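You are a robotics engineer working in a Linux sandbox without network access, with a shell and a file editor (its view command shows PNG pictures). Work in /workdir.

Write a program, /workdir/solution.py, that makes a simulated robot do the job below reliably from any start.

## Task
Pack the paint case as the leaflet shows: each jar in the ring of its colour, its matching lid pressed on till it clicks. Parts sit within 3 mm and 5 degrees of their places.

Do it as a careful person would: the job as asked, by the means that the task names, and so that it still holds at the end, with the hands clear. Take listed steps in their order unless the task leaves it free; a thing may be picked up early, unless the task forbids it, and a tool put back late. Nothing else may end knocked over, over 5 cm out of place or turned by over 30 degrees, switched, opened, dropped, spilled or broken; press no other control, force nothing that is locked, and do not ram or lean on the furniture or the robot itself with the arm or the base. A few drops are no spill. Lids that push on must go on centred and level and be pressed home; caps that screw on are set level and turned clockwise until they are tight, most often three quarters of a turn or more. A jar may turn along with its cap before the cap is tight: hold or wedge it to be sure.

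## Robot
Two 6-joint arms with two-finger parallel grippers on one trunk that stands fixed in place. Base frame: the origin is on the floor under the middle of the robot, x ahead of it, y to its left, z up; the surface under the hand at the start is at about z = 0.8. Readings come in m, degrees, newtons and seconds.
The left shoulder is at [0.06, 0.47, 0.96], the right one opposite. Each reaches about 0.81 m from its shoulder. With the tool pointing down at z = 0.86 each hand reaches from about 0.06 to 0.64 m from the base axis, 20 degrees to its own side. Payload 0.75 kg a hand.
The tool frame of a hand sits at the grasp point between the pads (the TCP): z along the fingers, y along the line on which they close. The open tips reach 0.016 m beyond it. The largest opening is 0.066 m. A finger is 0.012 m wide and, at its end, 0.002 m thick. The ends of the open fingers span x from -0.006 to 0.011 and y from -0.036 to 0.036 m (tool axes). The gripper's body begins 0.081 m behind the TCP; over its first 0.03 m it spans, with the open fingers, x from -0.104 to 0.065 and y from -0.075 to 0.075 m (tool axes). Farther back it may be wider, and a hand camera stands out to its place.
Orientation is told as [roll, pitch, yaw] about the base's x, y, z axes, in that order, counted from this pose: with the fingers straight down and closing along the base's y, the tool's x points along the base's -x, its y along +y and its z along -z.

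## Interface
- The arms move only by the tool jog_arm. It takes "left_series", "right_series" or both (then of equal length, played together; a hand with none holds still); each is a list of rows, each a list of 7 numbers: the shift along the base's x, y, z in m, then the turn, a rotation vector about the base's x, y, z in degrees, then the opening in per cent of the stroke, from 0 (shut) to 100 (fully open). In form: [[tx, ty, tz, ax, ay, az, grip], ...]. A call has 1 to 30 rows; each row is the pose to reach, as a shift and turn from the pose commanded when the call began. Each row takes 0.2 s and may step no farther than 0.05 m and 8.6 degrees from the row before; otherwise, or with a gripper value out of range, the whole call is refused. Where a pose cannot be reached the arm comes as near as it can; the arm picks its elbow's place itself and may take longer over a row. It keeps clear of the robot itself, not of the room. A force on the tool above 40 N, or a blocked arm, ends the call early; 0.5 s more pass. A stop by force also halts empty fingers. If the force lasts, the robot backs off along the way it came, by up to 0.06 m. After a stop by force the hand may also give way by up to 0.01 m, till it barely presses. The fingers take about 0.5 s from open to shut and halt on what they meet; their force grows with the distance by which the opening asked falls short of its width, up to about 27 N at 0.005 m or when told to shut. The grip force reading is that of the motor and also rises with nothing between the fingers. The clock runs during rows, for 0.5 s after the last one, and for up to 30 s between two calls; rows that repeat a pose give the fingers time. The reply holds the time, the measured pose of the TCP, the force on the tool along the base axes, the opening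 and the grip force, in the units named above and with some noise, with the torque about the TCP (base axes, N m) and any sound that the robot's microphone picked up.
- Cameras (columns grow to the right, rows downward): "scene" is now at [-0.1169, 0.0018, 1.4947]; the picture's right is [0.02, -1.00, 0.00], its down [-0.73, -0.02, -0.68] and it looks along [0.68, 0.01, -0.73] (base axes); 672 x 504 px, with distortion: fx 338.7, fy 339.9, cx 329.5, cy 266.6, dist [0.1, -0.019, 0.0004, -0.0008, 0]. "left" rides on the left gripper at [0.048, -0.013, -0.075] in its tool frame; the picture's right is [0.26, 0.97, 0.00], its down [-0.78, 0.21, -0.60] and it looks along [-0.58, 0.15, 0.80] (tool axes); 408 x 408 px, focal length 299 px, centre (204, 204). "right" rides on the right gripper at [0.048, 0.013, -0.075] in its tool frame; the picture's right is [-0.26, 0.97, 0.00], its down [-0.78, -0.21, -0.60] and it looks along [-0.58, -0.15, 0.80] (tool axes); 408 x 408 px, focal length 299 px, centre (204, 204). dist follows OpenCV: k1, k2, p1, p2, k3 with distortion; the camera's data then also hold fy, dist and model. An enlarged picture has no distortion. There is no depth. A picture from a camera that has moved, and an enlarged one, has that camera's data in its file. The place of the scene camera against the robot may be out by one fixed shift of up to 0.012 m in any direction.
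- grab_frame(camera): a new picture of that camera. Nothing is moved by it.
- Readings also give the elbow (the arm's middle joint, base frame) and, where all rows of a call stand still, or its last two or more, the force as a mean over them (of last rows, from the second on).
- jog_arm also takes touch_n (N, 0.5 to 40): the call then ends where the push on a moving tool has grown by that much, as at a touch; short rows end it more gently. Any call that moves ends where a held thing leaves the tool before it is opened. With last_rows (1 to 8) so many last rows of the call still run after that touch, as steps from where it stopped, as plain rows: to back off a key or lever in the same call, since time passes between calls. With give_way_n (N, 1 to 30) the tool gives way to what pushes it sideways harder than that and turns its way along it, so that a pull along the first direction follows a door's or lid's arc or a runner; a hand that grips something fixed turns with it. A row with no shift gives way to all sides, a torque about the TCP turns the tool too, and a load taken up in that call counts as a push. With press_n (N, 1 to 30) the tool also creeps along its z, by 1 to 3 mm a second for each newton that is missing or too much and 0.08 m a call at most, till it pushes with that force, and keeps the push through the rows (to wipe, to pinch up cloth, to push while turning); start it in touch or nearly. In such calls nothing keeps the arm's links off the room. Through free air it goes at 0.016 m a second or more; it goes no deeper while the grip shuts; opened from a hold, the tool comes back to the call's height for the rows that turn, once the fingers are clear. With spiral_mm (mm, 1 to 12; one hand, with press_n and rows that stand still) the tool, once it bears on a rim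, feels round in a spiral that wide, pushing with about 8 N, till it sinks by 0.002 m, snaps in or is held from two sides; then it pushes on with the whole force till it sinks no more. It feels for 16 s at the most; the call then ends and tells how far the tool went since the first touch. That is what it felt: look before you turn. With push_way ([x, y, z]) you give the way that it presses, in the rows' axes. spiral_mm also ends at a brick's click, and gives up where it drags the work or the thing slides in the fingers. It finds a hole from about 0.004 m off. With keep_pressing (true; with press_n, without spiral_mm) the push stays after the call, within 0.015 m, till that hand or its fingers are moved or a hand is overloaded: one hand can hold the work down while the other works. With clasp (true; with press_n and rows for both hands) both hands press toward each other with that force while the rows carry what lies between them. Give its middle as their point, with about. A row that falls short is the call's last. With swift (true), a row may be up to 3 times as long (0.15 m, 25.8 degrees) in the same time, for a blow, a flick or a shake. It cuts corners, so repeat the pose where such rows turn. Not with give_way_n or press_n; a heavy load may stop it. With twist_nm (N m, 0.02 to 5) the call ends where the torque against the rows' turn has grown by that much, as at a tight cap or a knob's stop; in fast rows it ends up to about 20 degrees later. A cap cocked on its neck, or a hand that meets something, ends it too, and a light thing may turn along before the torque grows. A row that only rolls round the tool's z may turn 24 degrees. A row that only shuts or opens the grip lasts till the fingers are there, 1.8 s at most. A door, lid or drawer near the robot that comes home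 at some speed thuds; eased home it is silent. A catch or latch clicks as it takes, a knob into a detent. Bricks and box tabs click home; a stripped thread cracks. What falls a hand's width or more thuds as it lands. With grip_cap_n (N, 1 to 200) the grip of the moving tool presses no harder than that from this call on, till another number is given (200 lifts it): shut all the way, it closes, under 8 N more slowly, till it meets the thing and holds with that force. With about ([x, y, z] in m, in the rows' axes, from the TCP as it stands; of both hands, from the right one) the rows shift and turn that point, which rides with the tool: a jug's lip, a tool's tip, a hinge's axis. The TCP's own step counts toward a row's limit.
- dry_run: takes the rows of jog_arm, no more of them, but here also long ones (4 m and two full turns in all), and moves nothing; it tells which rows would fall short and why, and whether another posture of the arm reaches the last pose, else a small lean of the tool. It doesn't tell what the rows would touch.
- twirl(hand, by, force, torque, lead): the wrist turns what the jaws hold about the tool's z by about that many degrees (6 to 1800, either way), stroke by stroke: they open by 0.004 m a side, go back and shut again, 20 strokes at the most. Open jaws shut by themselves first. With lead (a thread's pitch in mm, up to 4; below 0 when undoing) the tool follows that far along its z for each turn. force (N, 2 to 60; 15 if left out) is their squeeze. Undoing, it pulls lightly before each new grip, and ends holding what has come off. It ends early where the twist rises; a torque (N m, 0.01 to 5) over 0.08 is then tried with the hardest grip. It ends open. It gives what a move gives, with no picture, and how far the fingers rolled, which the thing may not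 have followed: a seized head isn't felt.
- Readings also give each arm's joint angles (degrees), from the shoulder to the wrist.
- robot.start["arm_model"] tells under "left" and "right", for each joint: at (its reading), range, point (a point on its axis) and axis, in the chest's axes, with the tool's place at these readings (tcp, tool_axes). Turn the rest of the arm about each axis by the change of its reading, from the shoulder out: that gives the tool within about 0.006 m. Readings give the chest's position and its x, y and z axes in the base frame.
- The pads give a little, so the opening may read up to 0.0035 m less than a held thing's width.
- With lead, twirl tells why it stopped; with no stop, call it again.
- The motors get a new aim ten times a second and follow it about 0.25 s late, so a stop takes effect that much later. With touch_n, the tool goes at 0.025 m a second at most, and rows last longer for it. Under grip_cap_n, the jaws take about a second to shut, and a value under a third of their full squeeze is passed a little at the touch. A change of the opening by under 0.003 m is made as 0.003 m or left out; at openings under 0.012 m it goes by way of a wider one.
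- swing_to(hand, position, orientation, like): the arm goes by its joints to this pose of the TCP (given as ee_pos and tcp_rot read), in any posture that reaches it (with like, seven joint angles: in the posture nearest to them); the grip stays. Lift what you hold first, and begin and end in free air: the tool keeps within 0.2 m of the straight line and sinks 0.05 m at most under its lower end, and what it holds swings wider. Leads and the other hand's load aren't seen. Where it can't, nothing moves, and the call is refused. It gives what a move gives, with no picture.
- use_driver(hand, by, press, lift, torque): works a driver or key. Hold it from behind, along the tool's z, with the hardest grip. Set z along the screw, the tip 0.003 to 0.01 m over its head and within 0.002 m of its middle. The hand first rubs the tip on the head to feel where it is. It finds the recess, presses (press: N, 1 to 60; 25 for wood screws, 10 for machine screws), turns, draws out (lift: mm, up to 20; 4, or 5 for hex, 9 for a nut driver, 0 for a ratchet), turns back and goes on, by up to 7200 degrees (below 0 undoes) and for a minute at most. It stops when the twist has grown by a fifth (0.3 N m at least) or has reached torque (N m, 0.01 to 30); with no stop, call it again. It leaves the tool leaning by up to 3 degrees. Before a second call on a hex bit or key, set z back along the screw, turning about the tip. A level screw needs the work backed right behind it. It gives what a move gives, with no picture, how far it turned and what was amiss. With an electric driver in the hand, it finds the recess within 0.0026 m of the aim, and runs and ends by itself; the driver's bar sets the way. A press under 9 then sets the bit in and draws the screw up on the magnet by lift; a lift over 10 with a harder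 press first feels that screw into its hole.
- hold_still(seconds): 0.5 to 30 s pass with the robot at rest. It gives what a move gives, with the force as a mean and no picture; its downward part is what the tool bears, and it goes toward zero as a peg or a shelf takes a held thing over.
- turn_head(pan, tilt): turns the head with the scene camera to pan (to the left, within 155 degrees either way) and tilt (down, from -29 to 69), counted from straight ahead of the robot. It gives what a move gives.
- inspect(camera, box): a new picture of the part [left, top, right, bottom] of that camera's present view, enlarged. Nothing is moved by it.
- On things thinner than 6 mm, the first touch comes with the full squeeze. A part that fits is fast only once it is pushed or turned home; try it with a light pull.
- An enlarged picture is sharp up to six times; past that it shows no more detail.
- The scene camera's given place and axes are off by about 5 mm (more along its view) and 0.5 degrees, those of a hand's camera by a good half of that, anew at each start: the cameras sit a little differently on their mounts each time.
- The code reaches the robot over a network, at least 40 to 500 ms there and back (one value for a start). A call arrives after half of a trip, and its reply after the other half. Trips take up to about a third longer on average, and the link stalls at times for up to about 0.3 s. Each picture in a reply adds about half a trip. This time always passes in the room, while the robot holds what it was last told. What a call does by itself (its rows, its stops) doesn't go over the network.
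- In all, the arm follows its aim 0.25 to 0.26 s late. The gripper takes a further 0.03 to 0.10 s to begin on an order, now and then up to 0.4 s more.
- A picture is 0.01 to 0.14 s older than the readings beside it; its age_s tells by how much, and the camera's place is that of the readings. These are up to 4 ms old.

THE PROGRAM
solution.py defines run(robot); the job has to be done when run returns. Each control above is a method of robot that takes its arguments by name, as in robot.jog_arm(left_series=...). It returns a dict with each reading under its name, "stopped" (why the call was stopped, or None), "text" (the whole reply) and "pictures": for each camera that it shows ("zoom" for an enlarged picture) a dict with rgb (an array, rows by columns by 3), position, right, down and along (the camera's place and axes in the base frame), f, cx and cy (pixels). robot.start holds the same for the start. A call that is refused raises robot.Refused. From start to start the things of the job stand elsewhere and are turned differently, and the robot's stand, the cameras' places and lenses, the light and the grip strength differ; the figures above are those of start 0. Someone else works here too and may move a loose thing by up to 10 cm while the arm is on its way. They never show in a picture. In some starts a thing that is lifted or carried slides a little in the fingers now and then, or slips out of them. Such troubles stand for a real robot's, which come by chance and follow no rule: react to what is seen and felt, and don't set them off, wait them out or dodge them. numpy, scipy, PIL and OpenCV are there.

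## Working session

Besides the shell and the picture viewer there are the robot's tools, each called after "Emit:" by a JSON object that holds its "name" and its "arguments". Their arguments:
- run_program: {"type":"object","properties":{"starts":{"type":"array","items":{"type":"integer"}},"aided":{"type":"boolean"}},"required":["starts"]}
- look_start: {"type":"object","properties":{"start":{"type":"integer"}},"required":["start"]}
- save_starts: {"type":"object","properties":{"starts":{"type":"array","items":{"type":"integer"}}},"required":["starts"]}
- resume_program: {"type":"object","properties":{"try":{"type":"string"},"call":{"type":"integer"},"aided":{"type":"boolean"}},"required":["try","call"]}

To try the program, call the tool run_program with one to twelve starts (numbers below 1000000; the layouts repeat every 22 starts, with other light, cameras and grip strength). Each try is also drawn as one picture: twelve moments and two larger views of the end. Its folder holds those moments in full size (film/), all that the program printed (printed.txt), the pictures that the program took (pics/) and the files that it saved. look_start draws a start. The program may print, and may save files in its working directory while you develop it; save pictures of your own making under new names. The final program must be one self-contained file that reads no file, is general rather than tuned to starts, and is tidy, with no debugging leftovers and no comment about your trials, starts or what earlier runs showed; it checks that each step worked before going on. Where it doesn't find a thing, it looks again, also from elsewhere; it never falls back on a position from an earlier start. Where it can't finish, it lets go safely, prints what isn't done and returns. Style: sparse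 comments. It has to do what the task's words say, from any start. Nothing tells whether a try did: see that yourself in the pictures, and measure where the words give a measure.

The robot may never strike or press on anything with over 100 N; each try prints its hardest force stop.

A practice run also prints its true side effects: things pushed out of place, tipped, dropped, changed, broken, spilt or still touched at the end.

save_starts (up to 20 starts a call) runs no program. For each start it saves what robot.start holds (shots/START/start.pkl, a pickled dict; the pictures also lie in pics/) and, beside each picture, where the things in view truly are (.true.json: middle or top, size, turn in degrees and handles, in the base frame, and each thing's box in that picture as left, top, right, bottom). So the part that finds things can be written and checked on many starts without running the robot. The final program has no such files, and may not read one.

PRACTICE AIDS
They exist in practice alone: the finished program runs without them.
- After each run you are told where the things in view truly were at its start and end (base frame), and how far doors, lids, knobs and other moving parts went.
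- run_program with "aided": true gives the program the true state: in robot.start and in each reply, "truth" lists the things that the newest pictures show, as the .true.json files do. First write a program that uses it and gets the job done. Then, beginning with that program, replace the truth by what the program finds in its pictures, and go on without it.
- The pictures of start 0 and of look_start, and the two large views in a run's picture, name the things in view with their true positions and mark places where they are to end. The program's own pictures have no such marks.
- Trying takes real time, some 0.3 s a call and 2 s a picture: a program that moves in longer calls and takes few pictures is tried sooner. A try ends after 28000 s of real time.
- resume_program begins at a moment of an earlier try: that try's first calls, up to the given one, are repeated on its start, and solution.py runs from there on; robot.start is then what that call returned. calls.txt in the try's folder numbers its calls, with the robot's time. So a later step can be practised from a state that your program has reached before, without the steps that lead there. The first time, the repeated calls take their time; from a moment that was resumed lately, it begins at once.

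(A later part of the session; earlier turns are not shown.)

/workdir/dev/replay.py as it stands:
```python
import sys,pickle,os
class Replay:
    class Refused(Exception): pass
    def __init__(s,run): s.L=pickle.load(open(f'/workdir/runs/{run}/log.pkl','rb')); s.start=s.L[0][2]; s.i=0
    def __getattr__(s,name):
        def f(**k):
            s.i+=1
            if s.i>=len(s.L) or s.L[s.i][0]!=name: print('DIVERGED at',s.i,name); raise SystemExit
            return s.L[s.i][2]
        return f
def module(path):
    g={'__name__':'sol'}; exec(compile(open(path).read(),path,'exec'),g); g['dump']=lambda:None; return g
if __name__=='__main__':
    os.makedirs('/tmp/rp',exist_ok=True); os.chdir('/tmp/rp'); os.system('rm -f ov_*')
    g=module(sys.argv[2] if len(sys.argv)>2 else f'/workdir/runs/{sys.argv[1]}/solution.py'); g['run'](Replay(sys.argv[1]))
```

```bash
cd /workdir; cat src/d_vision.py
```

```text
# ---------------------------------------------------------------- pictures

def camera_pose(shot):
    U, _, V = np.linalg.svd(np.array([shot['right'], shot['down'], shot['along']], float).T)
    return pose(U @ V, shot['position'])


def sample(image, uv):
    uv = (uv - .5).astype(np.float32)
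    flat = uv.reshape(-1, 1, 2) if uv.ndim == 2 else uv
    out = cv2.remap(image, flat, None, cv2.INTER_LINEAR, borderMode=cv2.BORDER_REPLICATE)
    return out[:, 0] if uv.ndim == 2 else out


def slopes(image):
    """How the light changes to the right and downward."""
    light = np.sqrt(image + .03)
    return [cv2.Sobel(light, cv2.CV_32F, *way, scale=1 / 8) for way in ((1, 0), (0, 1))]


def edginess(rgb):
    """At half size, how much an image shows an edge across each of eight directions."""
    dx, dy = slopes(rgb)
    xx, xy, yy = ((a * b).sum(2) for a, b in ((dx, dx), (dx, dy), (dy, dy)))
    angles = np.arange(8, dtype=np.float32) * np.pi / 8
    across = (c * c * xx + 2 * c * s * xy + s * s * yy for c, s in zip(np.cos(angles), np.sin(angles)))
    return np.array([cv2.dilate(g / (g + .018 ** 2) * (xx + yy < 1.2 * g), None)[::2, ::2] for g in across])


def developed(rgb, gain):
    """Balanced colours from 0 to about 1. Where warm colours are burnt out, the red that was lost is made good."""
    rgb = (rgb / 255).astype(np.float32)
    red, green, blue = np.moveaxis(rgb, -1, 0)
    red += .35 * np.maximum(green - blue, 0) * ramp(red, .94, .99) * ramp(green, .75, .95)
    return rgb * (gain + (gain.max() - gain) * ramp(rgb.min(2, keepdims=True), .85, .98)).astype(np.float32)


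def stitch(shots, gain):
    """Joins pictures of one camera at one scale and one exposure; gives the whole, its focal length and centre."""
    f = float(np.median([s['f'] for s in shots]))
    boxes = np.array([(np.r_[0, 0, s['rgb'].shape[1::-1]] - 2 * [s['cx'], s['cy']]) * f / s['f'] for s in shots])
    corner = boxes[:, :2].min(0)
    size = tuple(round(v) for v in boxes[:, 2:].max(0) - corner)
    whole, filled, tile = np.zeros(size[::-1] + (3,), np.float32), np.zeros(size[::-1], bool), None
    middles = (boxes[:, :2] + boxes[:, 2:]) / 2 - corner
    for i in np.argsort(np.linalg.norm(middles - np.array(size) / 2, axis=1)):
        s, k = shots[i], f / shots[i]['f']
        M = np.c_[np.eye(2) * k, (.5 - np.array([s['cx'], s['cy']])) * k - corner - .5]
        tile = cv2.warpAffine(developed(s['rgb'], gain), M, size, dst=tile)
        area = cv2.warpAffine(np.ones(s['rgb'].shape[:2], np.float32), M, size) > .999
        shared = area & filled
        if shared.sum() > 200:
            tile *= whole[shared].mean() / tile[shared].mean()
        np.copyto(whole, tile, where=(area & ~filled)[..., None])
        filled |= area
    return whole, f, -corner


class Picture:
    """An undistorted picture, made of one shot or more; arm is the arm that carries its camera, if any."""

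    def __init__(self, shots, gain, arm=None):
        self.shots, self.arm = shots, arm
        rgb, self.f, self.centre = stitch(shots, gain)
        self.rgb = cv2.GaussianBlur(rgb, (0, 0), .8, dst=rgb)
        self.size = np.array(self.rgb.shape[1::-1])
        self.coarse = cv2.cvtColor(self.rgb[::2, ::2].copy(), cv2.COLOR_RGB2HSV)

    def project(self, X):
        return X[..., :2] / np.maximum(X[..., 2:], 1e-3) * self.f + self.centre

    def ray(self, uv):
        d = (np.asarray(uv) - self.centre) / self.f
        return unit(np.concatenate([d, np.ones(d.shape[:-1] + (1,))], -1))

    def holds(self, uv, margin=3):
        return ((uv > margin) & (uv < self.size - margin)).all(-1)

    def colour(self, uv):
        ij = np.clip(uv.astype(int), 0, self.size - 1)
        rgb = self.rgb[ij[..., 1], ij[..., 0]]
        return cv2.cvtColor(rgb.reshape(1, -1, 3), cv2.COLOR_RGB2HSV).reshape(rgb.shape) if rgb.size else rgb

    def gradient(self, uv):
        """The slopes of the light at these pixels, as a mean over their first axis."""
        left, top = corner = np.clip(uv.min((0, 1, 2)).astype(int) - 3, 0, self.size - 3)
        right, bottom = np.maximum(uv.max((0, 1, 2)).astype(int) + 4, corner + 3)
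        return [sum(sample(g, at - corner) for at in uv) / len(uv) for g in slopes(self.rgb[top:bottom, left:right])]

    def ridges(self):
        """Edginess against that of the surroundings. It is worked out in bands, to spare memory."""
        bands = [edginess(self.rgb[max(top - 2, 0):top + 66])[:, int(top > 0):][:, :32]
                 for top in range(0, self.size[1], 64)]
        return [cv2.GaussianBlur(m, (0, 0), 1.2) - cv2.GaussianBlur(m, (0, 0), 8) for m in map(np.vstack, zip(*bands))]

    def thumbnail(self):
        return np.log(self.rgb[::2, ::2] + .05), self.f, self.centre

    def unchanged(self, earlier, f, centre):
        """At half size, where the picture agrees with the thumbnail of an earlier one from the same place."""
        now, k = self.thumbnail()[0], self.f / f
        M = np.c_[np.eye(2) * k, (self.centre - k * centre) / 2]
        earlier = cv2.warpAffine(earlier, M, now.shape[1::-1], borderMode=cv2.BORDER_REPLICATE)
        now -= np.median(now - earlier)
        now -= cv2.blur(np.clip(now - earlier, -.1, .1), (81, 81))
        beyond = np.maximum(now - cv2.dilate(earlier, None), cv2.erode(earlier, None) - now).max(2)
        return cv2.dilate(cv2.GaussianBlur(beyond.clip(0, .1), (0, 0), 1.5), None, iterations=4) < .035

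    def blend(self, uv):
        return cv2.cvtColor(sample(self.rgb, uv), cv2.COLOR_RGB2HSV)


class Sight:
    """A shape as one picture should show it. Poses are in the camera's frame."""

    def __init__(self, pic, shape, up, screens=()):
        self.pic, self.shape, self.up, self.screens = pic, shape, up, screens

    def seen(self, T, P):
        X = carry(T, P)
        ok = (X[:, 2] > .02) & self.pic.holds(self.pic.project(X))
        ok[ok] = ~self.shape.hides(P[ok], inv(T)[:3, 3], .4 * MM)
        for shape, S, slack in self.screens:
            back = inv(S)
            ok[ok] = ~shape.hides(carry(back, X[ok]), back[:3, 3], slack)
        return ok

    def outline(self, T, most=500):
        """The edge samples in view, their pixels, and their outward normals in the picture."""
        E = self.shape.edges(inv(T)[:3, 3])
        E = E[self.seen(T, E[:, :3])]
        E[:, 9] = self.lit(T, E[:, 9], np.cross(E[:, 3:6], E[:, 6:9]))
        uv = self.pic.project(carry(T, E[:, :3]))
        along, inward = (self.pic.project(carry(T, E[:, :3] + E[:, k:k + 3] * 1e-4)) - uv for k in (3, 6))
        normal = unit(along[:, ::-1] * [1, -1])
        normal *= np.where((normal * inward).sum(1) > 0, -1, 1)[:, None]
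        scale = np.linalg.norm(along, axis=1) * self.shape.pitch / 1e-4
        E[:, 11] *= np.minimum(scale / 2.5, 1)
        keep = slice(None) if len(E) <= most else np.linspace(0, len(E) - 1, most).astype(int)
        return E[keep], uv[keep], normal[keep]

    def skin(self, T, most=600):
        S = self.shape.patches
        facing = (S[:, 3:6] * unit(inv(T)[:3, 3] - S[:, :3])).sum(1)
        keep = np.flatnonzero(facing > .15)[:most]
        S, facing = S[keep], facing[keep]
        ok = self.seen(T, S[:, :3])
        return self.pic.project(carry(T, S[ok, :3])), self.lit(T, S[ok, 6], S[ok, 3:6]), S[ok, 7] * facing[ok]

    def lit(self, T, paint, normal):
        """Some paints are paler where they face the light from above."""
        level = abs(normal @ T[:3, :3].T @ self.up) > .6
        return np.where(level, LIT[paint.astype(int)], paint).astype(int)

    def jacobian(self, T, P, normal):
        X = carry(T, P)
        row = np.c_[normal, -(normal * X[:, :2]).sum(1) / X[:, 2]] * self.pic.f / X[:, 2:] @ T[:3, :3]
        return np.c_[row, np.cross(P, row)]

    def candidates(self, T, E, uv, normal, reach):
        """The likeliest edges along each normal: their offsets in pixels and their merit."""
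        pic = self.pic
        t = np.arange(-np.ceil(reach) - 1, np.ceil(reach) + 1.1, .5)
        across, along = normal[:, None], normal[:, None, ::-1] * [1, -1]
        pts = uv[:, None] + across * t[:, None]
        dx, dy = pic.gradient(np.array([pts + along * k for k in (-1.2, 0, 1.2)]))
        slope = dx * across[..., :1] + dy * across[..., 1:]
        g = np.linalg.norm(slope, axis=2)
        askew = np.linalg.norm(dx * along[..., :1] + dy * along[..., 1:], axis=2)
        inside, outside = E[:, 9:10].astype(int), E[:, 10:11].astype(int)
        within, beyond = pic.blend(pts - across * 1.8), pic.blend(pts + across * 1.8)
        fits = np.maximum(likeness(within, inside), likeness(pic.blend(pts - across * 3.5), inside) * .8)
        merit = g ** 2 / (g ** 2 + .012 ** 2) * ramp(askew / (g + 1e-6), .9, .35) * (.3 + .7 * fits)
        merit *= np.where(outside == OUTSIDE, 1 - .3 * likeness(beyond, inside), .3 + .7 * likeness(beyond, outside))
        # Of two faces of one stuff, the one that looks upward is the brighter.
        step = (E[:, 12:15] @ T[:3, :3].T @ self.up)[:, None]
        merit *= np.where((LIT[inside] == LIT[outside]) & (abs(step) > .4) & (slope.sum(2) * step > 0), .15, 1)
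        merit *= .5 + .5 * g / (cv2.dilate(g.astype(np.float32), np.ones((1, 13), np.uint8)) + 1e-6)
        a, b, c = g[:, :-2], g[:, 1:-1], g[:, 2:]
        merit = (merit * pic.holds(pts, 2))[:, 1:-1] * ((b > a) & (b >= c))
        where = t[1:-1] + .25 * (a - c) / np.minimum(a - 2 * b + c, -1e-9)
        best = np.argsort(-merit, axis=1)[:, :2 + int(reach / 4)]
        merit = np.take_along_axis(merit, best, 1)
        return np.take_along_axis(where, best, 1) * (merit > 0), merit

    def doubt(self, T, cov):
        """How many pixels the shape may lie from where it is expected."""
        P = np.repeat(self.shape.cloud[::40], 2, 0)
        P = P[self.pic.holds(self.pic.project(carry(T, P)), -60) & (carry(T, P)[:, 2] > .02)]
        J = self.jacobian(T, P, np.tile(np.eye(2), (len(P) // 2, 1)))
        return np.sqrt(np.percentile(np.einsum('ni,ij,nj->n', J, cov, J), 80)) if len(P) else 0.0

    def hunt(self, T0, cov):
        """A rough twist of T0 that lays the shape on its colours."""
        rng, pic, S = np.random.default_rng(0), self.pic, self.shape.patches
        S = S[(S[:, 3:6] * unit(inv(T0)[:3, 3] - S[:, :3])).sum(1) > .2][:300]
        paints, index = np.unique(S[:, 6].astype(int), return_inverse=True)
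        paint_maps = [m - np.sqrt(m.mean()) * .5 for m in (likeness(pic.coarse, paint) for paint in paints)]
        root, doubt = np.linalg.cholesky(cov).T, self.doubt(T0, cov)

        def cover(steps, maps):
            uv = pic.project(carry(T0, S[:, :3] + steps[:, None, :3] + np.cross(steps[:, None, 3:], S[:, :3])))
            ij = np.clip(uv.astype(int), 0, pic.size - 1) // 2
            return (maps[index, ij[..., 1], ij[..., 0]] * pic.holds(uv)) @ S[:, 7] / S[:, 7].sum()

        steps = rng.standard_normal((3000, 6)) @ root * 1.3
        for scale in (.4, .25, .15, .08, .04, 0):
            blurred = np.array([cv2.GaussianBlur(m, (0, 0), .7 + doubt * scale / 3) for m in paint_maps])
            score = np.concatenate([cover(some, blurred) for some in np.split(steps, len(steps) // 200)])
            score -= .001 * ((steps @ np.linalg.inv(root)) ** 2).sum(1)
            best = steps[np.argsort(-score)[:20]]
            steps = np.repeat(best, 40, 0) + rng.standard_normal((800, 6)) @ root * scale
        return best[0]

    def fit(self, T0, cov, start=None, widest=22):
        """The twist of T0 that best lays the shape on the picture, its information, and the share confirmed."""
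        prior = np.linalg.inv(cov)
        d = np.zeros(6) if start is None else start
        for stage in range(4):
            T = T0 @ twist(d)
            E, uv, normal = self.outline(T, 500 if stage else 260)
            if len(E) < 15:
                return d, np.zeros((6, 6)), 0.0
            J, weight = self.jacobian(T, E[:, :3], normal), E[:, 11]
            doubt = np.sqrt(np.percentile(np.einsum('ni,ij,nj->n', J, cov, J), 80))
            reach = np.clip(2.7 * doubt + 1, 3, widest) if stage == 0 else (4, 2.5, 2)[stage - 1]
            where, merit = self.candidates(T, E, uv, normal, reach)
            trust = min(1, 24 / weight.sum())
            steps = np.zeros((1, 6))

            def votes(sigma):
                return merit * np.exp(-.5 * ((where - (steps @ J.T)[..., None]) / sigma) ** 2)

            def worth(sigma):
                return (np.log(votes(sigma).sum(2) + .08) @ weight * trust
                        - .5 * np.einsum('ki,ij,kj->k', d + steps, prior, d + steps))

            sigmas = (1.2, .8, .6) if stage == 1 else (.7, .5, .5)
            if stage == 0:
                rng = np.random.default_rng(0)
                steps = rng.standard_normal((int(60 + 25 * reach), 6)) @ np.linalg.cholesky(cov).T
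                steps *= np.linspace(0, 1.4, len(steps))[:, None] ** .5
                wide = max(1.2, reach / 5)
                steps = steps[np.argsort(-worth(wide))[:14]]
                sigmas = np.geomspace(wide, 1, 7)
            for sigma in sigmas:
                v = votes(sigma)
                v /= v.sum(2, keepdims=True) + .08
                w = weight * trust / sigma ** 2
                info = np.einsum('kn,ni,nj->kij', v.sum(2) * w, J, J, optimize=True)
                steps = np.linalg.solve(info + prior, (((v * where).sum(2) * w) @ J - d @ prior)[..., None])[..., 0]
            best = int(np.argmax(worth(sigmas[-1])))
            d = untwist(twist(d) @ twist(steps[best]))
        blur = np.hypot(.25, .12 * MM * self.pic.f / np.linalg.norm(T[:3, 3]))
        share = np.minimum(votes(.9)[0].sum(1) / .5, 1) @ weight / weight.sum()
        return d, info[0] * (.5 / blur) ** 2 * .6, float(share)

    def locate(self, T, cov, far=12, asides=()):
        """Like fit; the shape is also sought at shifts along its y and, if it may be far pixels off, by its colours."""
        doubt = self.doubt(T, cov)
        starts = [np.r_[0, y, 0, 0, 0, 0] for y in asides] + ([self.hunt(T, cov)] if doubt > far else [])
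        fits = [self.fit(T, cov, start) for start in [None] + starts]
        if doubt > 3:
            fits = [self.fit(T, cov, d, widest=4) for d, _, _ in fits]
        return max(fits, key=lambda f: f[2] * self.painted(T @ twist(f[0])) ** .5)

    def spilt(self, T):
        """The share of the outline beyond which the shape's colour goes on."""
        E, uv, normal = self.outline(T)
        outer = (E[:, 10] == OUTSIDE) & (E[:, 9] != PAINT['any'])
        return likeness(self.pic.colour(uv + 6 * normal), E[:, 9].astype(int)) @ outer / (outer.sum() + 1e-9)

    def reversed(self, T):
        """How much a vessel seems to lie end for end: a mouth has shade in it, and a bottom is evenly lit."""
        facing = unit(inv(T)[:3, 3] - self.shape.middle)[2]
        disc = np.mgrid[-1:1:15j, -1:1:15j].reshape(2, -1).T
        disc = disc[np.hypot(*disc.T) <= 1] * self.shape.hi[0] * .72
        uv = self.pic.project(carry(T, np.c_[disc, np.full(len(disc), self.shape.hi[2] * (facing > 0))]))
        dark, bright = np.percentile(self.pic.colour(uv)[:, 2], [8, 92])
        even = ramp(dark / (bright + 1e-6), .55, .8)
        return ramp(abs(facing), .1, .3) * (even if facing > 0 else 1 - even)

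    def inside_out(self, T):
        """How much a lid seems to lie the other way up: its inner wall shows as a crescent darker than its floor."""
        eye = inv(T)[:3, 3]
        closed, a = eye[2] > self.shape.middle[2], heading(-eye) + np.linspace(-.9, .9, 15)

        def arc(radius, depth):
            height = self.shape.hi[2] - depth * MM if closed else depth * MM
            return np.c_[np.cos(a), np.sin(a), 0 * a] * radius * MM + UP * height

        *wall, floor = (sample(self.pic.rgb, self.pic.project(carry(T, arc(*at)))).mean(1) + .02
                        for at in ((16.5, 3), (16.5, 5), (16.5, 7), (14, 10)))
        seen, facing = self.seen(T, arc(16.5, 0)) & self.seen(T, arc(8, 0)), abs(unit(eye)[2])
        hollow = ramp(np.median((np.min(wall, 0) / floor)[seen]), .85, .7) if seen.sum() > 7 else float(not closed)
        return ramp(facing, .3, .45) * (hollow if closed else (1 - hollow) * ramp(facing, .97, .9))

    def notched(self, T):
        """How much of a divider's notch shows as edges."""
        E, uv, normal = self.outline(T, 9999)
        notch = (abs(E[:, 0]) < 4 * MM) & (abs(E[:, 5]) > .9)
        if not notch.any():
            return 0.0
        return self.candidates(T, E[notch], uv[notch], normal[notch], 2)[1].max(1) @ E[notch, 11]

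    def painted(self, T, shaded=False):
        """The share of the skin in view that has its colour; in the shade, it may be half as bright."""
        uv, paint, weight = self.skin(T)
        hsv = self.pic.colour(uv)
        return max(float(likeness(hsv * [1, 1, gain], paint) @ weight / (weight.sum() + 1e-9))
                   for gain in (1, 2)[:1 + shaded])
```

```bash
cd /workdir; grep -n "def divider_shape" -A28 src/c_models.py; cat dev/t63.py; cat build.sh; cat dev/div.py; cat dev/opt.py; ls dev | tr '\n' ' '; ls runs/054_start2045 | head; du -sh runs; df -h /workdir | tail -1
```

```text
43:def divider_shape(length, paint, notch_up):
44-    s = Shape()
45-    X, Y, Z = np.eye(3)
46-    h, t, notch, face = length / 2, 2.82, 3.9, 1 if notch_up else -1
47-    mouth, back = 20 + 20 * face, 20 - 20 * face
48-    s.block((-notch, -t, min(20, back)), (notch, t, max(20, back)), paint)
49-    for u in (-1, 1):
50-        s.block((min(u * notch, u * h), -t, 0), (max(u * notch, u * h), t, 40), paint)
51-        s.line((-h, t * u, back), (h, t * u, back), -Z * face, Y * u, paint)
52-        s.line((-notch, t * u, 20), (notch, t * u, 20), Z * face, Y * u, paint)
53-        s.line((u * h, -t, back), (u * h, t, back), -Z * face, X * u, paint)
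54-        s.line((u * h, -t, mouth), (u * h, t, mouth), Z * face, X * u, paint)
55-        s.line((u * notch, -t, mouth), (u * notch, t, mouth), Z * face, -X * u, paint)
56-        for v in (-1, 1):
57-            s.line((u * notch, t * v, mouth), (u * h, t * v, mouth), Z * face, Y * v, paint)
58-            s.line((u * h, t * v, 0), (u * h, t * v, 40), X * u, Y * v, paint, weight=.4)
59-            s.line((u * notch, t * v, 20), (u * notch, t * v, mouth), -X * u, Y * v, paint, weight=.4)
60-    return s.done().topped('lit ' + paint)
61-
62-
63-def jar_shape(c):
64-    return Shape().lathe([(0, 0, c, 1, 0), (17, 0, c, .3, 0), (17.9, 1, c, .4, 0), (17.9, 36, c, 1, 0),
65-                          (16.1, 37.9, 'neck', 1, 1), (16.1, 45.5, 'neck', 1, 0), (15.6, 46, 'neck', 1, 0),
66-                          (13.7, 46, c, 1, .3 if c == 'white' else 1), (0, 46)]).done()
67-
68-
69-def lid_shape(c):
70-    top = {'yellow': 'lemon', 'black': 'jet'}.get(c, c)
71-    return Shape().lathe([(0, 0, top, .5, 0), (16.5, 0, c, 1, .6), (18.85, 0, c, .4, .5), (18.85, 11.6, c, 1, .1),
"believed against true pose of the dividers, in the case's frame, at each observation"
import sys,os; import at as A
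run,n=sys.argv[1],int(sys.argv[2])
os.makedirs('/tmp/rp',exist_ok=True); os.system('rm -f /tmp/rp/ov_*')
src=open(os.environ.get('SRC') or f'/workdir/runs/{run}/solution.py').read()+'''
_trace=trace
def trace(cell,pic,thing,sight,T,d,S,share,there):
    _trace(cell,pic,thing,sight,T,d,S,share,there); R=cell.robot
    if thing.name=='dark divider' and thing.name in R.truth:
        t=R.truth[thing.name]; C=true_pose(R,'case'); B=inv(cell.case.pose)@thing.pose
        e=B[:3,:3].T@(carry(B,thing.shape.middle)-carry(inv(C),np.array(t['centre'])))
        builtins.print(R.n,pic.arm.name if pic.arm else 'scene',f'{share:.2f}',d[:3]*1e3,d[3:]/DEG,'err',e*1e3,f"tilt {tilt(B)/DEG:.1f}/{t['tilt']}",'hold',carry(inv(thing.value),PINCH)*1e3 if thing.holder in cell.arms else '', t['call'], t['centre'])
'''
open('/tmp/R.py','w').write(src)
try: A.at(run,n,src='/tmp/R.py',quiet=True,save=1)
except SystemExit: pass
#!/bin/bash
# ./build.sh            -> dev/lib.py only;  ./build.sh final -> clean solution.py;  ./build.sh a.py b.py -> solution.py with dev hooks
cd /workdir; cat src/[a-z]_*.py > dev/lib.py
if [ "$1" = final ]; then grep -v -E "^\s+(trace|trace_search|note)\(self, " dev/lib.py > solution.py; elif [ -n "$1" ]; then (cd dev; cat lib.py hook.py "$@") > solution.py; fi
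VERB[0]=2; SAVE[0]=0
del STEPS[2:]
class Enough(BaseException): pass
_adv = Packer.advance
def advance(self, thing):
    if self.robot.n > 135: raise Enough
    _adv(self, thing)
Packer.advance = advance
_work = Packer.work
def work(self):
    try: _work(self)
    except Enough: print('ENOUGH')
Packer.work = work
VERB[0]=1; SAVE[0]=0
at.py base0.py bias.py colours.pkl conv.py dbg.py div.py drop.py drop2.py ds.py ed.py endpic.py ends.py final_off.py flat.py flat2.py flat3.py flip.py fr.py held hook.py kin0.py lg.sh lib.py meas1.py meas2.py meas3.py meas4.py meas5.py mem.py mont.py mos0.py mp.py notes.md opt.py pan probe.py rd.py refine.py replay.py rp.sh sh.py slips.py snaps.py survey.py t1.py t10.py t11.py t12.py t13.py t14.py t15.py t16.py t17.py t18.py t2.py t20.py t21.py t22.py t23.py t24.py t25.py t26.py t27.py t28.py t29.py t3.py t30.py t31.py t32.py t33.py t34.py t35.py t36.py t37.py t38.py t39.py t4.py t40.py t41.py t42.py t43.py t44.py t45.py t46.py t47.py t48.py t49.py t5.py t50.py t51.py t52.py t53.py t54.py t55.py t56.py t57.py t58.py t59.py t6.py t60.py t61.py t62.py t63.py t7.py t8.py t9.py tall.sh tb.py td.py tr.py unused.py util.py x1.py x2.py x3.py calls.txt
film
film.png
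log.pkl
log.txt
pics
printed.txt
solution.py
3.2G	runs
/dev/vda        252G  5.8G   76G   8% /
```

```bash
cd /workdir; cat runs/051_start2045/printed.txt; grep -n "dark" runs/054_start2045/log.txt | cut -c1-220 | head -80
```

```text
row 1 steps farther than a row can; nothing moved
the left camera does not show the dark divider
the left camera does not show the dark divider
the dark divider has slipped from the fingers
the dark divider was not found
the dark divider was not found
the dark divider was not found
the dark divider was not found
the dark divider was not found
the dark divider was not found
the dark divider was not found
the dark divider was not found
the dark divider was not found
the dark divider was not found
Not done: dark divider, muller, bottle, cup, soap, white jar, yellow jar, red jar, green jar, blue jar, black jar, white lid, yellow lid, red lid, green lid, blue lid, black lid
9:   [12] scene dark divider share 0.91 paint 0.95 d [0.16 0.31 0.39] [-0.06 -0.05  0.05] mah 0.2  
36:   [30] right dark divider share 0.69 paint 0.73 d [2.47 6.02 4.81] [ 0.06 -0.23  0.34] mah 3.3  
38:   [32] right dark divider share 0.72 paint 0.67 d [ 0.23  0.1  -0.33] [-0.14  0.    0.  ] mah 1.2  
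65:[55] fetch dark divider right cost 0.1 lean 0 pinch [-33.   0.  28.] tilt 1 stops 1 t=194 clock=130
66:   [57] right dark divider share 0.75 paint 0.99 d [ 0.14 -1.12 -0.46] [ 0.36 -0.03 -0.22] mah 1.7  
67:   [59] right dark divider share 0.63 paint 0.98 d [0.56 0.11 0.03] [-0.15 -0.13 -0.13] mah 0.9  
68:  [62] grasp dark divider [-0.12  0.73 -0.31 -0.04  0.02 -0.07] lean 0 z 0.8105
69:   [65] right dark divider share 0.59 paint 0.82 d [-0.88 -0.4  -0.02] [-0.38  0.87 -0.11] mah 0.7  
70:  [65] deliver dark divider cost 0.0 stop 0 w 5.0 
73:   [67] right dark divider share 0.67 paint 0.80 d [ 0.11  0.17 -0.49] [0.2  0.28 0.15] mah 1.2  
76:   [68] scene dark divider share 0.73 paint 1.00 d [0.02 0.65 0.45] [-0.57 -0.1  -0.09] mah 2.9  
79:   [70] right dark divider share 0.65 paint 0.82 d [-0.41  0.04 -0.01] [0.1  0.24 0.  ] mah 0.9  
82:   [71] scene dark divider share 0.83 paint 1.00 d [-4.84  0.09 -3.99] [ 0.06 -1.63  0.19] mah 2.2  
83:  [72] ready dark divider [-0.49 -0.85 42.26 -0.35  0.22 -0.32] lean 1
84:  [73] peck dark divider 40 ok [-0.34  1.08 37.07  0.17  0.2  -0.08]
85:  [75] peck dark divider 26 ok [ 0.35 -0.16 22.81  0.    0.12  0.25]
88:   [76] right dark divider share 0.86 paint 0.90 d [-3.69 -0.    3.65] [ 0.14  1.81 -0.2 ] mah 2.0  
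91:   [77] scene dark divider share 0.80 paint 1.00 d [-0.17  0.45  1.24] [-0.14 -1.63  0.18] mah 2.1  
92:  [77] ends dark divider [2.08 1.54] [-0.37 -3.9  27.81 -0.28  0.17  0.19]
95:   [80] right dark divider share 0.78 paint 0.87 d [-0.16 -0.08  0.11] [-0.05  0.18 -0.01] mah 0.6  
98:   [81] scene dark divider share 0.78 paint 1.00 d [0.05 0.34 0.18] [-0.11 -0.36 -0.06] mah 2.1  
99:  [82] ready dark divider [-0.15 -0.32 43.24  0.14 -0.01  0.17] lean 0
100:  [83] peck dark divider 40 ok [-0.19 -0.96 35.05 -0.25 -0.2   0.15]
101:  [85] peck dark divider 26 ok [-0.41  0.23 22.44 -0.01  0.1   0.08]
104:   [86] right dark divider share 0.81 paint 0.90 d [-0.75 -0.1  -0.44] [-0.04  1.61 -0.09] mah 0.9  
107:   [87] scene dark divider share 0.79 paint 1.00 d [-0.25  0.26  0.16] [-0.04 -0.69  0.05] mah 1.6  
108:  [87] ends dark divider [-2.4  -4.65] [-0.44 -0.92 22.47 -0.97  0.06  0.07]
109:  [88] peck dark divider 20 ok [-0.64 -0.91 15.3  -0.15  0.03  0.19]
112:   [89] right dark divider share 0.85 paint 0.92 d [-0.54 -0.12 -0.05] [ 0.03  0.97 -0.17] mah 0.8  
115:   [90] scene dark divider share 0.76 paint 1.00 d [-0.2   0.1   0.28] [ 0.01 -0.74  0.12] mah 0.9  
116:  [90] ends dark divider [-4.18 -5.18] [-0.57 -1.67 15.32 -0.47  0.04  0.12]
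117:  [93] sunk dark divider [-1.04 -1.02  2.46  0.17  0.22  0.13] true@93 [-0.24  0.57 -0.  ] tilt 0
119:   [96] right dark divider share 0.75 paint 1.00 d [-0.08 -0.22  0.45] [ 0.37  0.34 -0.05] mah 0.6  
120:  [96] placed dark divider [-0.83 -1.11  2.86 -0.18  0.58  0.08] true@96 [-0.22  1.56 -0.  ] tilt 0
```

```bash
cd /workdir/dev; cat at.py; cat hook.py | head -120; time python3 t63.py 054_start2045 95; ls /tmp/rp | tr '\n' ' '; ls ../runs/*/log.pkl | tr '\n' ' '
```

```text
"""replay a run with its own program up to call N and give the packer:  g,P=at(run,N)"""
import sys,os,pickle
from replay import Replay,module
class Stop(BaseException): pass
def at(run,n,src=None,quiet=True,save=0):
    os.makedirs('/tmp/rp',exist_ok=True); os.chdir('/tmp/rp')
    g=module(src or f'/workdir/runs/{run}/solution.py'); g['SAVE'][0]=save
    if quiet: g['print']=lambda *a:None
    R=Replay(run); box={}
    class Cut(Replay):
        def __init__(s): s.__dict__.update(R.__dict__)
        def __getattr__(s,name):
            f=Replay.__getattr__(s,name)
            def h(**k):
                if s.i>=n: raise Stop
                return f(**k)
            return h
    init=g['Packer'].__init__
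    def new(s,robot): box['P']=s; init(s,robot)
    g['Packer'].__init__=new
    try: g['run'](Cut())
    except Stop: pass
    return g,box['P']


# ---- dev hook
import pickle, time
np.set_printoptions(precision=2, suppress=True, linewidth=170)
LOG = open('log.stream', 'wb')
import builtins
TXT = open('log.txt', 'w'); SHORT = []
def print(*a):
    line = ' '.join(map(str, a)); TXT.write(line + '\n'); TXT.flush()
    if __name__ == 'sol': builtins.print(line)
    elif line[0] not in ' [': builtins.print(line[:110])
class Logged:
    def __init__(s, robot):
        s.robot = robot; s.start = robot.start; s.Refused = robot.Refused; s.n = 0; s.truth = {}; s.clock = 0
        s.keep('start', {}, s.start)
    def keep(s, name, k, r):
        (__name__ == 'sol' or pickle.dump((name, k, r), LOG)); s.clock = r.get('clock', s.clock)
        for t in r.get('truth', []):
            n = t['name']
            for w in (' pigment', 'teal stone ', 'brown binder ', 'white mixing ', 'pink brush ', 'beech paint '): n = n.replace(w, '')
            s.truth[n.replace('jar lid', 'lid')] = dict(t, call=s.n)
    def __getattr__(s, name):
        def f(**k):
            r = getattr(s.robot, name)(**k); s.n += 1; s.keep(name, k, r); return r
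        return f
def dump(): LOG.flush()
VERB = [1]; SAVE = [0]
def trace(cell, pic, thing, sight, T, d, S, share, there):
    R = cell.robot; T2 = T @ twist(d)
    if VERB[0] > 1 or (VERB[0] and not there):
        print(f'   [{R.n}] {pic.arm.name if pic.arm else "scene"} {thing.name} share {share:.2f} paint {sight.painted(T2):.2f} d', d[:3] * 1e3, d[3:] / DEG, f'mah {np.sqrt(d @ np.linalg.solve(S, d)):.1f}', '' if there else 'LOST', '' if there or not len(sight.skin(T2)[0]) else np.percentile(pic.colour(sight.skin(T2)[0]), [20, 50, 80], axis=0).T.ravel())
    if SAVE[0]:
        k = 2 if pic.arm else 1
        if not hasattr(pic, 'dbg'): pic.dbg = cv2.resize((np.clip(pic.rgb, 0, 1) ** .7 * 255).astype('u1'), None, fx=k, fy=k, interpolation=cv2.INTER_CUBIC)[..., ::-1].copy(); pic.n = R.n
        for u in sight.outline(T2, 1500)[1]: cv2.circle(pic.dbg, tuple(((u * k - .5) * 16).astype(int)), 11, (255, 255, 0) if there else (0, 0, 255), -1, cv2.LINE_AA, 4)
        cv2.imwrite(f'ov_{pic.n:04d}.jpg', pic.dbg)
def err(A, B):
    "A relative to B: world shift mm, world turn deg"
    return np.r_[(A[:3, 3] - B[:3, 3]) * 1e3, rotvec(A[:3, :3] @ B[:3, :3].T) / DEG]
def true_pose(R, name):
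    t = R.truth[name]; return pose(rz(t['yaw'] * DEG), [*t['centre'][:2], t['foot_top_z'][0]])
def trace_search(cell, thing, found, pic):
    f = sorted([(round(float(m), 2), round(tilt(B) / DEG), tuple((B[:2, 3] * 1e3).round().astype(int).tolist())) for m, B in found], reverse=True)
    if not f or f[0][0] < .5 or cell.robot.n > 20: print('  search', pic.arm.name[0] if pic.arm else 's', thing.name, f[:3])
def true_off(cell, thing):
    "true middle of the thing in the case frame, from its goal"
    R = cell.robot
    if thing.name not in R.truth or 'case' not in R.truth: return ''
    t = R.truth[thing.name]; C = true_pose(R, 'case'); G = inv(cell.case.pose) @ cell.goal(thing)
    return f"true@{t['call']} {(carry(inv(C), np.array(t['centre'])) - carry(G, thing.shape.middle)) * 1e3} tilt {t['tilt']}"
def note(cell, what, thing, arm, *a):
    n = cell.robot.n
    def off():
        G = cell.goal(thing); E = inv(cell.case.pose[:, :] ) @ thing.pose; G = inv(cell.case.pose) @ G; e = err(E, G)
        e[3:5] = np.cross(UP, E[:3, 2])[:2] / DEG; e[5] = wrap((heading(E[:, 0]) - heading(G[:, 0])) * thing.turns) / max(thing.turns, 1) / DEG
        return e
    lean = np.arccos(-arm.pose[2, 2].clip(-1, 1)) / DEG
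    if what == 'fetch': s = f'{arm.name} cost {a[0]:.1f} lean {np.arccos(-a[1].tool[2, 2]) / DEG:.0f} pinch {carry(a[1].tool, PINCH) * 1e3} tilt {tilt(thing.pose) / DEG:.0f} stops {len(cell.route.stops)} t={time.time() - T0:.0f} clock={cell.robot.clock:.0f}'
    elif what == 'grasp': s = f'{err(arm.pose, a[0])} lean {lean:.0f} z {thing.pose[2, 3]:.4f}'
    elif what == 'deliver': s = f'cost {a[0]:.1f} stop {a[1]} w {arm.width * 1e3:.1f} ' + (str(cell.route.stops[a[1]][0][:3, 2:].T.ravel()) if a[1] else '')
    elif what == 'press': s = f'F {a[0]} above {a[1] * 1e3:.1f} drift {err(arm.pose, a[2])} read {a[3][arm.name + "_wrist_force"]} {arm.clicked} {a[3]["stopped"] or ""}'
    elif what == 'swing':
        if len(a[0]) == 1: return
        s = ' '.join(f'{m:.2f}/{w:.2f}' for m, w, _ in a[0])
    elif what == 'meeting': s = f'{arm.name} at {a[0][:3, 3]} up {a[0][:3, 2]} long {a[0][:3, 0]} giver z {(a[0] @ inv(thing.value))[:3, 2]} taker z {(a[0] @ a[1])[:3, 2]} pinch {carry(a[1], PINCH) * 1e3}'
    elif what == 'lag':
        if abs(a[1]) < .003: return
        s = f'{a[0]} {a[1] * 1e3:.1f}'
    elif what == 'notch': s = f'lead {a[0]:.1f}'
    elif what == 'ends': s = f'{a[0] * 1e3} {off()}'
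    elif what == 'peck': s = f'{a[0] * 1e3:.0f} {"STUCK" if a[1] else "ok"} {off()}'
    elif what == 'ready': s = f'{off()} lean {lean:.0f}'
    else: s = f'{off()} {true_off(cell, thing)}'
    print(('' if what == 'fetch' else '  ') + f'[{n}] {what} {thing.name if thing else ""} {s}')
T0 = time.time(); _run = run
def run(robot):
    R = Logged(robot)
    try: _run(R)
12 scene 0.91 [0.16 0.31 0.39] [-0.06 -0.05  0.05] err [-0.99 -2.92 -3.76] tilt 0.6/0 hold  12 [0.442, -0.24, 0.828]
30 right 0.69 [2.47 6.02 4.81] [ 0.06 -0.23  0.34] err [0.64 1.29 1.12] tilt 0.8/0 hold  30 [0.442, -0.24, 0.828]
32 right 0.72 [ 0.23  0.1  -0.33] [-0.14  0.    0.  ] err [0.68 1.37 1.21] tilt 0.9/0 hold  32 [0.442, -0.24, 0.828]
57 right 0.75 [ 0.14 -1.12 -0.46] [ 0.36 -0.03 -0.22] err [1.65 1.17 2.59] tilt 0.8/0 hold  57 [0.442, -0.24, 0.828]
59 right 0.63 [0.56 0.11 0.03] [-0.15 -0.13 -0.13] err [1.92 1.65 2.61] tilt 0.1/0 hold  59 [0.442, -0.24, 0.828]
65 right 0.59 [-0.88 -0.4  -0.02] [-0.38  0.87 -0.11] err [1.06 1.55 2.95] tilt 0.7/1 hold [-31.97  -0.31  26.87] 65 [0.441, -0.239, 0.872]
67 right 0.67 [ 0.11  0.17 -0.49] [0.2  0.28 0.15] err [ 7.87 -0.78  1.32] tilt 2.1/3 hold [-32.    -0.55  27.14] 67 [0.392, -0.033, 0.877]
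68 scene 0.73 [0.02 0.65 0.45] [-0.57 -0.1  -0.09] err [7.78 0.03 2.72] tilt 2.6/3 hold [-31.88  -0.84  26.69] 68 [0.392, -0.033, 0.876]
70 right 0.65 [-0.41  0.04 -0.01] [0.1  0.24 0.  ] err [ 8.5  -0.11  1.7 ] tilt 0.6/1 hold [-31.67  -0.84  26.71] 70 [0.387, -0.033, 0.873]
71 scene 0.83 [-4.84  0.09 -3.99] [ 0.06 -1.63  0.19] err [ 3.15 -0.01 -2.36] tilt 1.1/1 hold [-26.08  -0.83  31.42] 71 [0.387, -0.033, 0.873]
76 right 0.86 [-3.69 -0.    3.65] [ 0.14  1.81 -0.2 ] err [ 0.18 -0.44  0.53] tilt 1.9/1 hold [-23.2   -0.86  27.17] 76 [0.394, -0.033, 0.855]
77 scene 0.80 [-0.17  0.45  1.24] [-0.14 -1.63  0.18] err [-0.45 -0.06  2.81] tilt 0.3/1 hold [-22.33  -1.03  26.5 ] 77 [0.394, -0.033, 0.854]
80 right 0.78 [-0.16 -0.08  0.11] [-0.05  0.18 -0.01] err [-0.77  0.15  2.15] tilt 0.6/1 hold [-22.25  -1.01  26.39] 80 [0.399, -0.034, 0.871]
81 scene 0.78 [0.05 0.34 0.18] [-0.11 -0.36 -0.06] err [-0.79  0.39  2.41] tilt 0.5/1 hold [-22.14  -1.08  26.25] 81 [0.399, -0.034, 0.871]
86 right 0.81 [-0.75 -0.1  -0.44] [-0.04  1.61 -0.09] err [-1.76  0.01  2.2 ] tilt 1.7/1 hold [-22.08  -1.05  26.11] 86 [0.399, -0.033, 0.849]
87 scene 0.79 [-0.25  0.26  0.16] [-0.04 -0.69  0.05] err [-2.22  0.18  2.43] tilt 1.0/1 hold [-21.52  -1.12  26.12] 87 [0.399, -0.033, 0.849]
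89 right 0.85 [-0.54 -0.12 -0.05] [ 0.03  0.97 -0.17] err [-1.67  0.21  1.98] tilt 1.2/0 hold [-21.4   -1.08  25.88] 89 [0.398, -0.033, 0.842]
90 scene 0.76 [-0.2   0.1   0.28] [ 0.01 -0.74  0.12] err [-2.09  0.32  2.3 ] tilt 0.5/0 hold [-20.87  -1.11  25.83] 90 [0.398, -0.033, 0.842]
data.bin log.stream log.txt ov_0012.jpg ov_0014.jpg ov_0016.jpg ov_0019.jpg ov_0021.jpg ov_0024.jpg ov_0027.jpg ov_0030.jpg ov_0032.jpg ov_0038.jpg ov_0040.jpg ov_0041.jpg ov_0043.jpg ov_0044.jpg ov_0047.jpg ov_0048.jpg ov_0055.jpg ov_0057.jpg ov_0059.jpg ov_0065.jpg ov_0067.jpg ov_0068.jpg ov_0070.jpg ov_0071.jpg ov_0076.jpg ov_0077.jpg ov_0080.jpg ov_0081.jpg ov_0086.jpg ov_0087.jpg ov_0089.jpg ov_0090.jpg ../runs/005_start8/log.pkl ../runs/006_start8/log.pkl ../runs/008_start8/log.pkl ../runs/009_start110/log.pkl ../runs/009_start111/log.pkl ../runs/009_start112/log.pkl ../runs/009_start113/log.pkl ../runs/009_start114/log.pkl ../runs/009_start115/log.pkl ../runs/009_start116/log.pkl ../runs/009_start117/log.pkl ../runs/009_start118/log.pkl ../runs/009_start119/log.pkl ../runs/009_start120/log.pkl ../runs/010_start118/log.pkl ../runs/011_start121/log.pkl ../runs/012_start8/log.pkl ../runs/013_start8/log.pkl ../runs/014_start8/log.pkl ../runs/015_start8/log.pkl ../runs/016_start8/log.pkl ../runs/020_start209/log.pkl ../runs/020_start210/log.pkl ../runs/020_start211/log.pkl ../runs/020_start212/log.pkl ../runs/020_start213/log.pkl ../runs/020_start214/log.pkl ../runs/020_start215/log.pkl ../runs/020_start216/log.pkl ../runs/020_start217/log.pkl ../runs/020_start218/log.pkl ../runs/020_start219/log.pkl ../runs/020_start224/log.pkl ../runs/038_start2002/log.pkl ../runs/038_start2004/log.pkl ../runs/038_start2005/log.pkl ../runs/038_start2006/log.pkl ../runs/038_start2007/log.pkl ../runs/039_start2003/log.pkl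 ../runs/039_start2005/log.pkl ../runs/039_start2006/log.pkl ../runs/039_start2008/log.pkl ../runs/042_start2030/log.pkl ../runs/043_start2024/log.pkl ../runs/043_start2027/log.pkl ../runs/043_start2029/log.pkl ../runs/043_start2031/log.pkl ../runs/046_start2028/log.pkl ../runs/048_start12/log.pkl ../runs/048_start9/log.pkl ../runs/054_start2045/log.pkl 
real	1m26.659s
user	1m38.175s
sys	0m0.539s
```

```bash
cd /tmp/rp; python3 -c "
import cv2,numpy as np
ims=[cv2.imread(f'ov_00{n}.jpg') for n in (65,67,76)]
s=[cv2.resize(cv2.imread(f'ov_00{n}.jpg'),(816,612)) for n in (68,71,77)]
m=np.vstack([np.hstack(ims),np.hstack(s)])
cv2.imwrite('/tmp/m.jpg',cv2.resize(m,None,fx=.8,fy=.8,interpolation=cv2.INTER_AREA))
"
```

```text
(no output)
```

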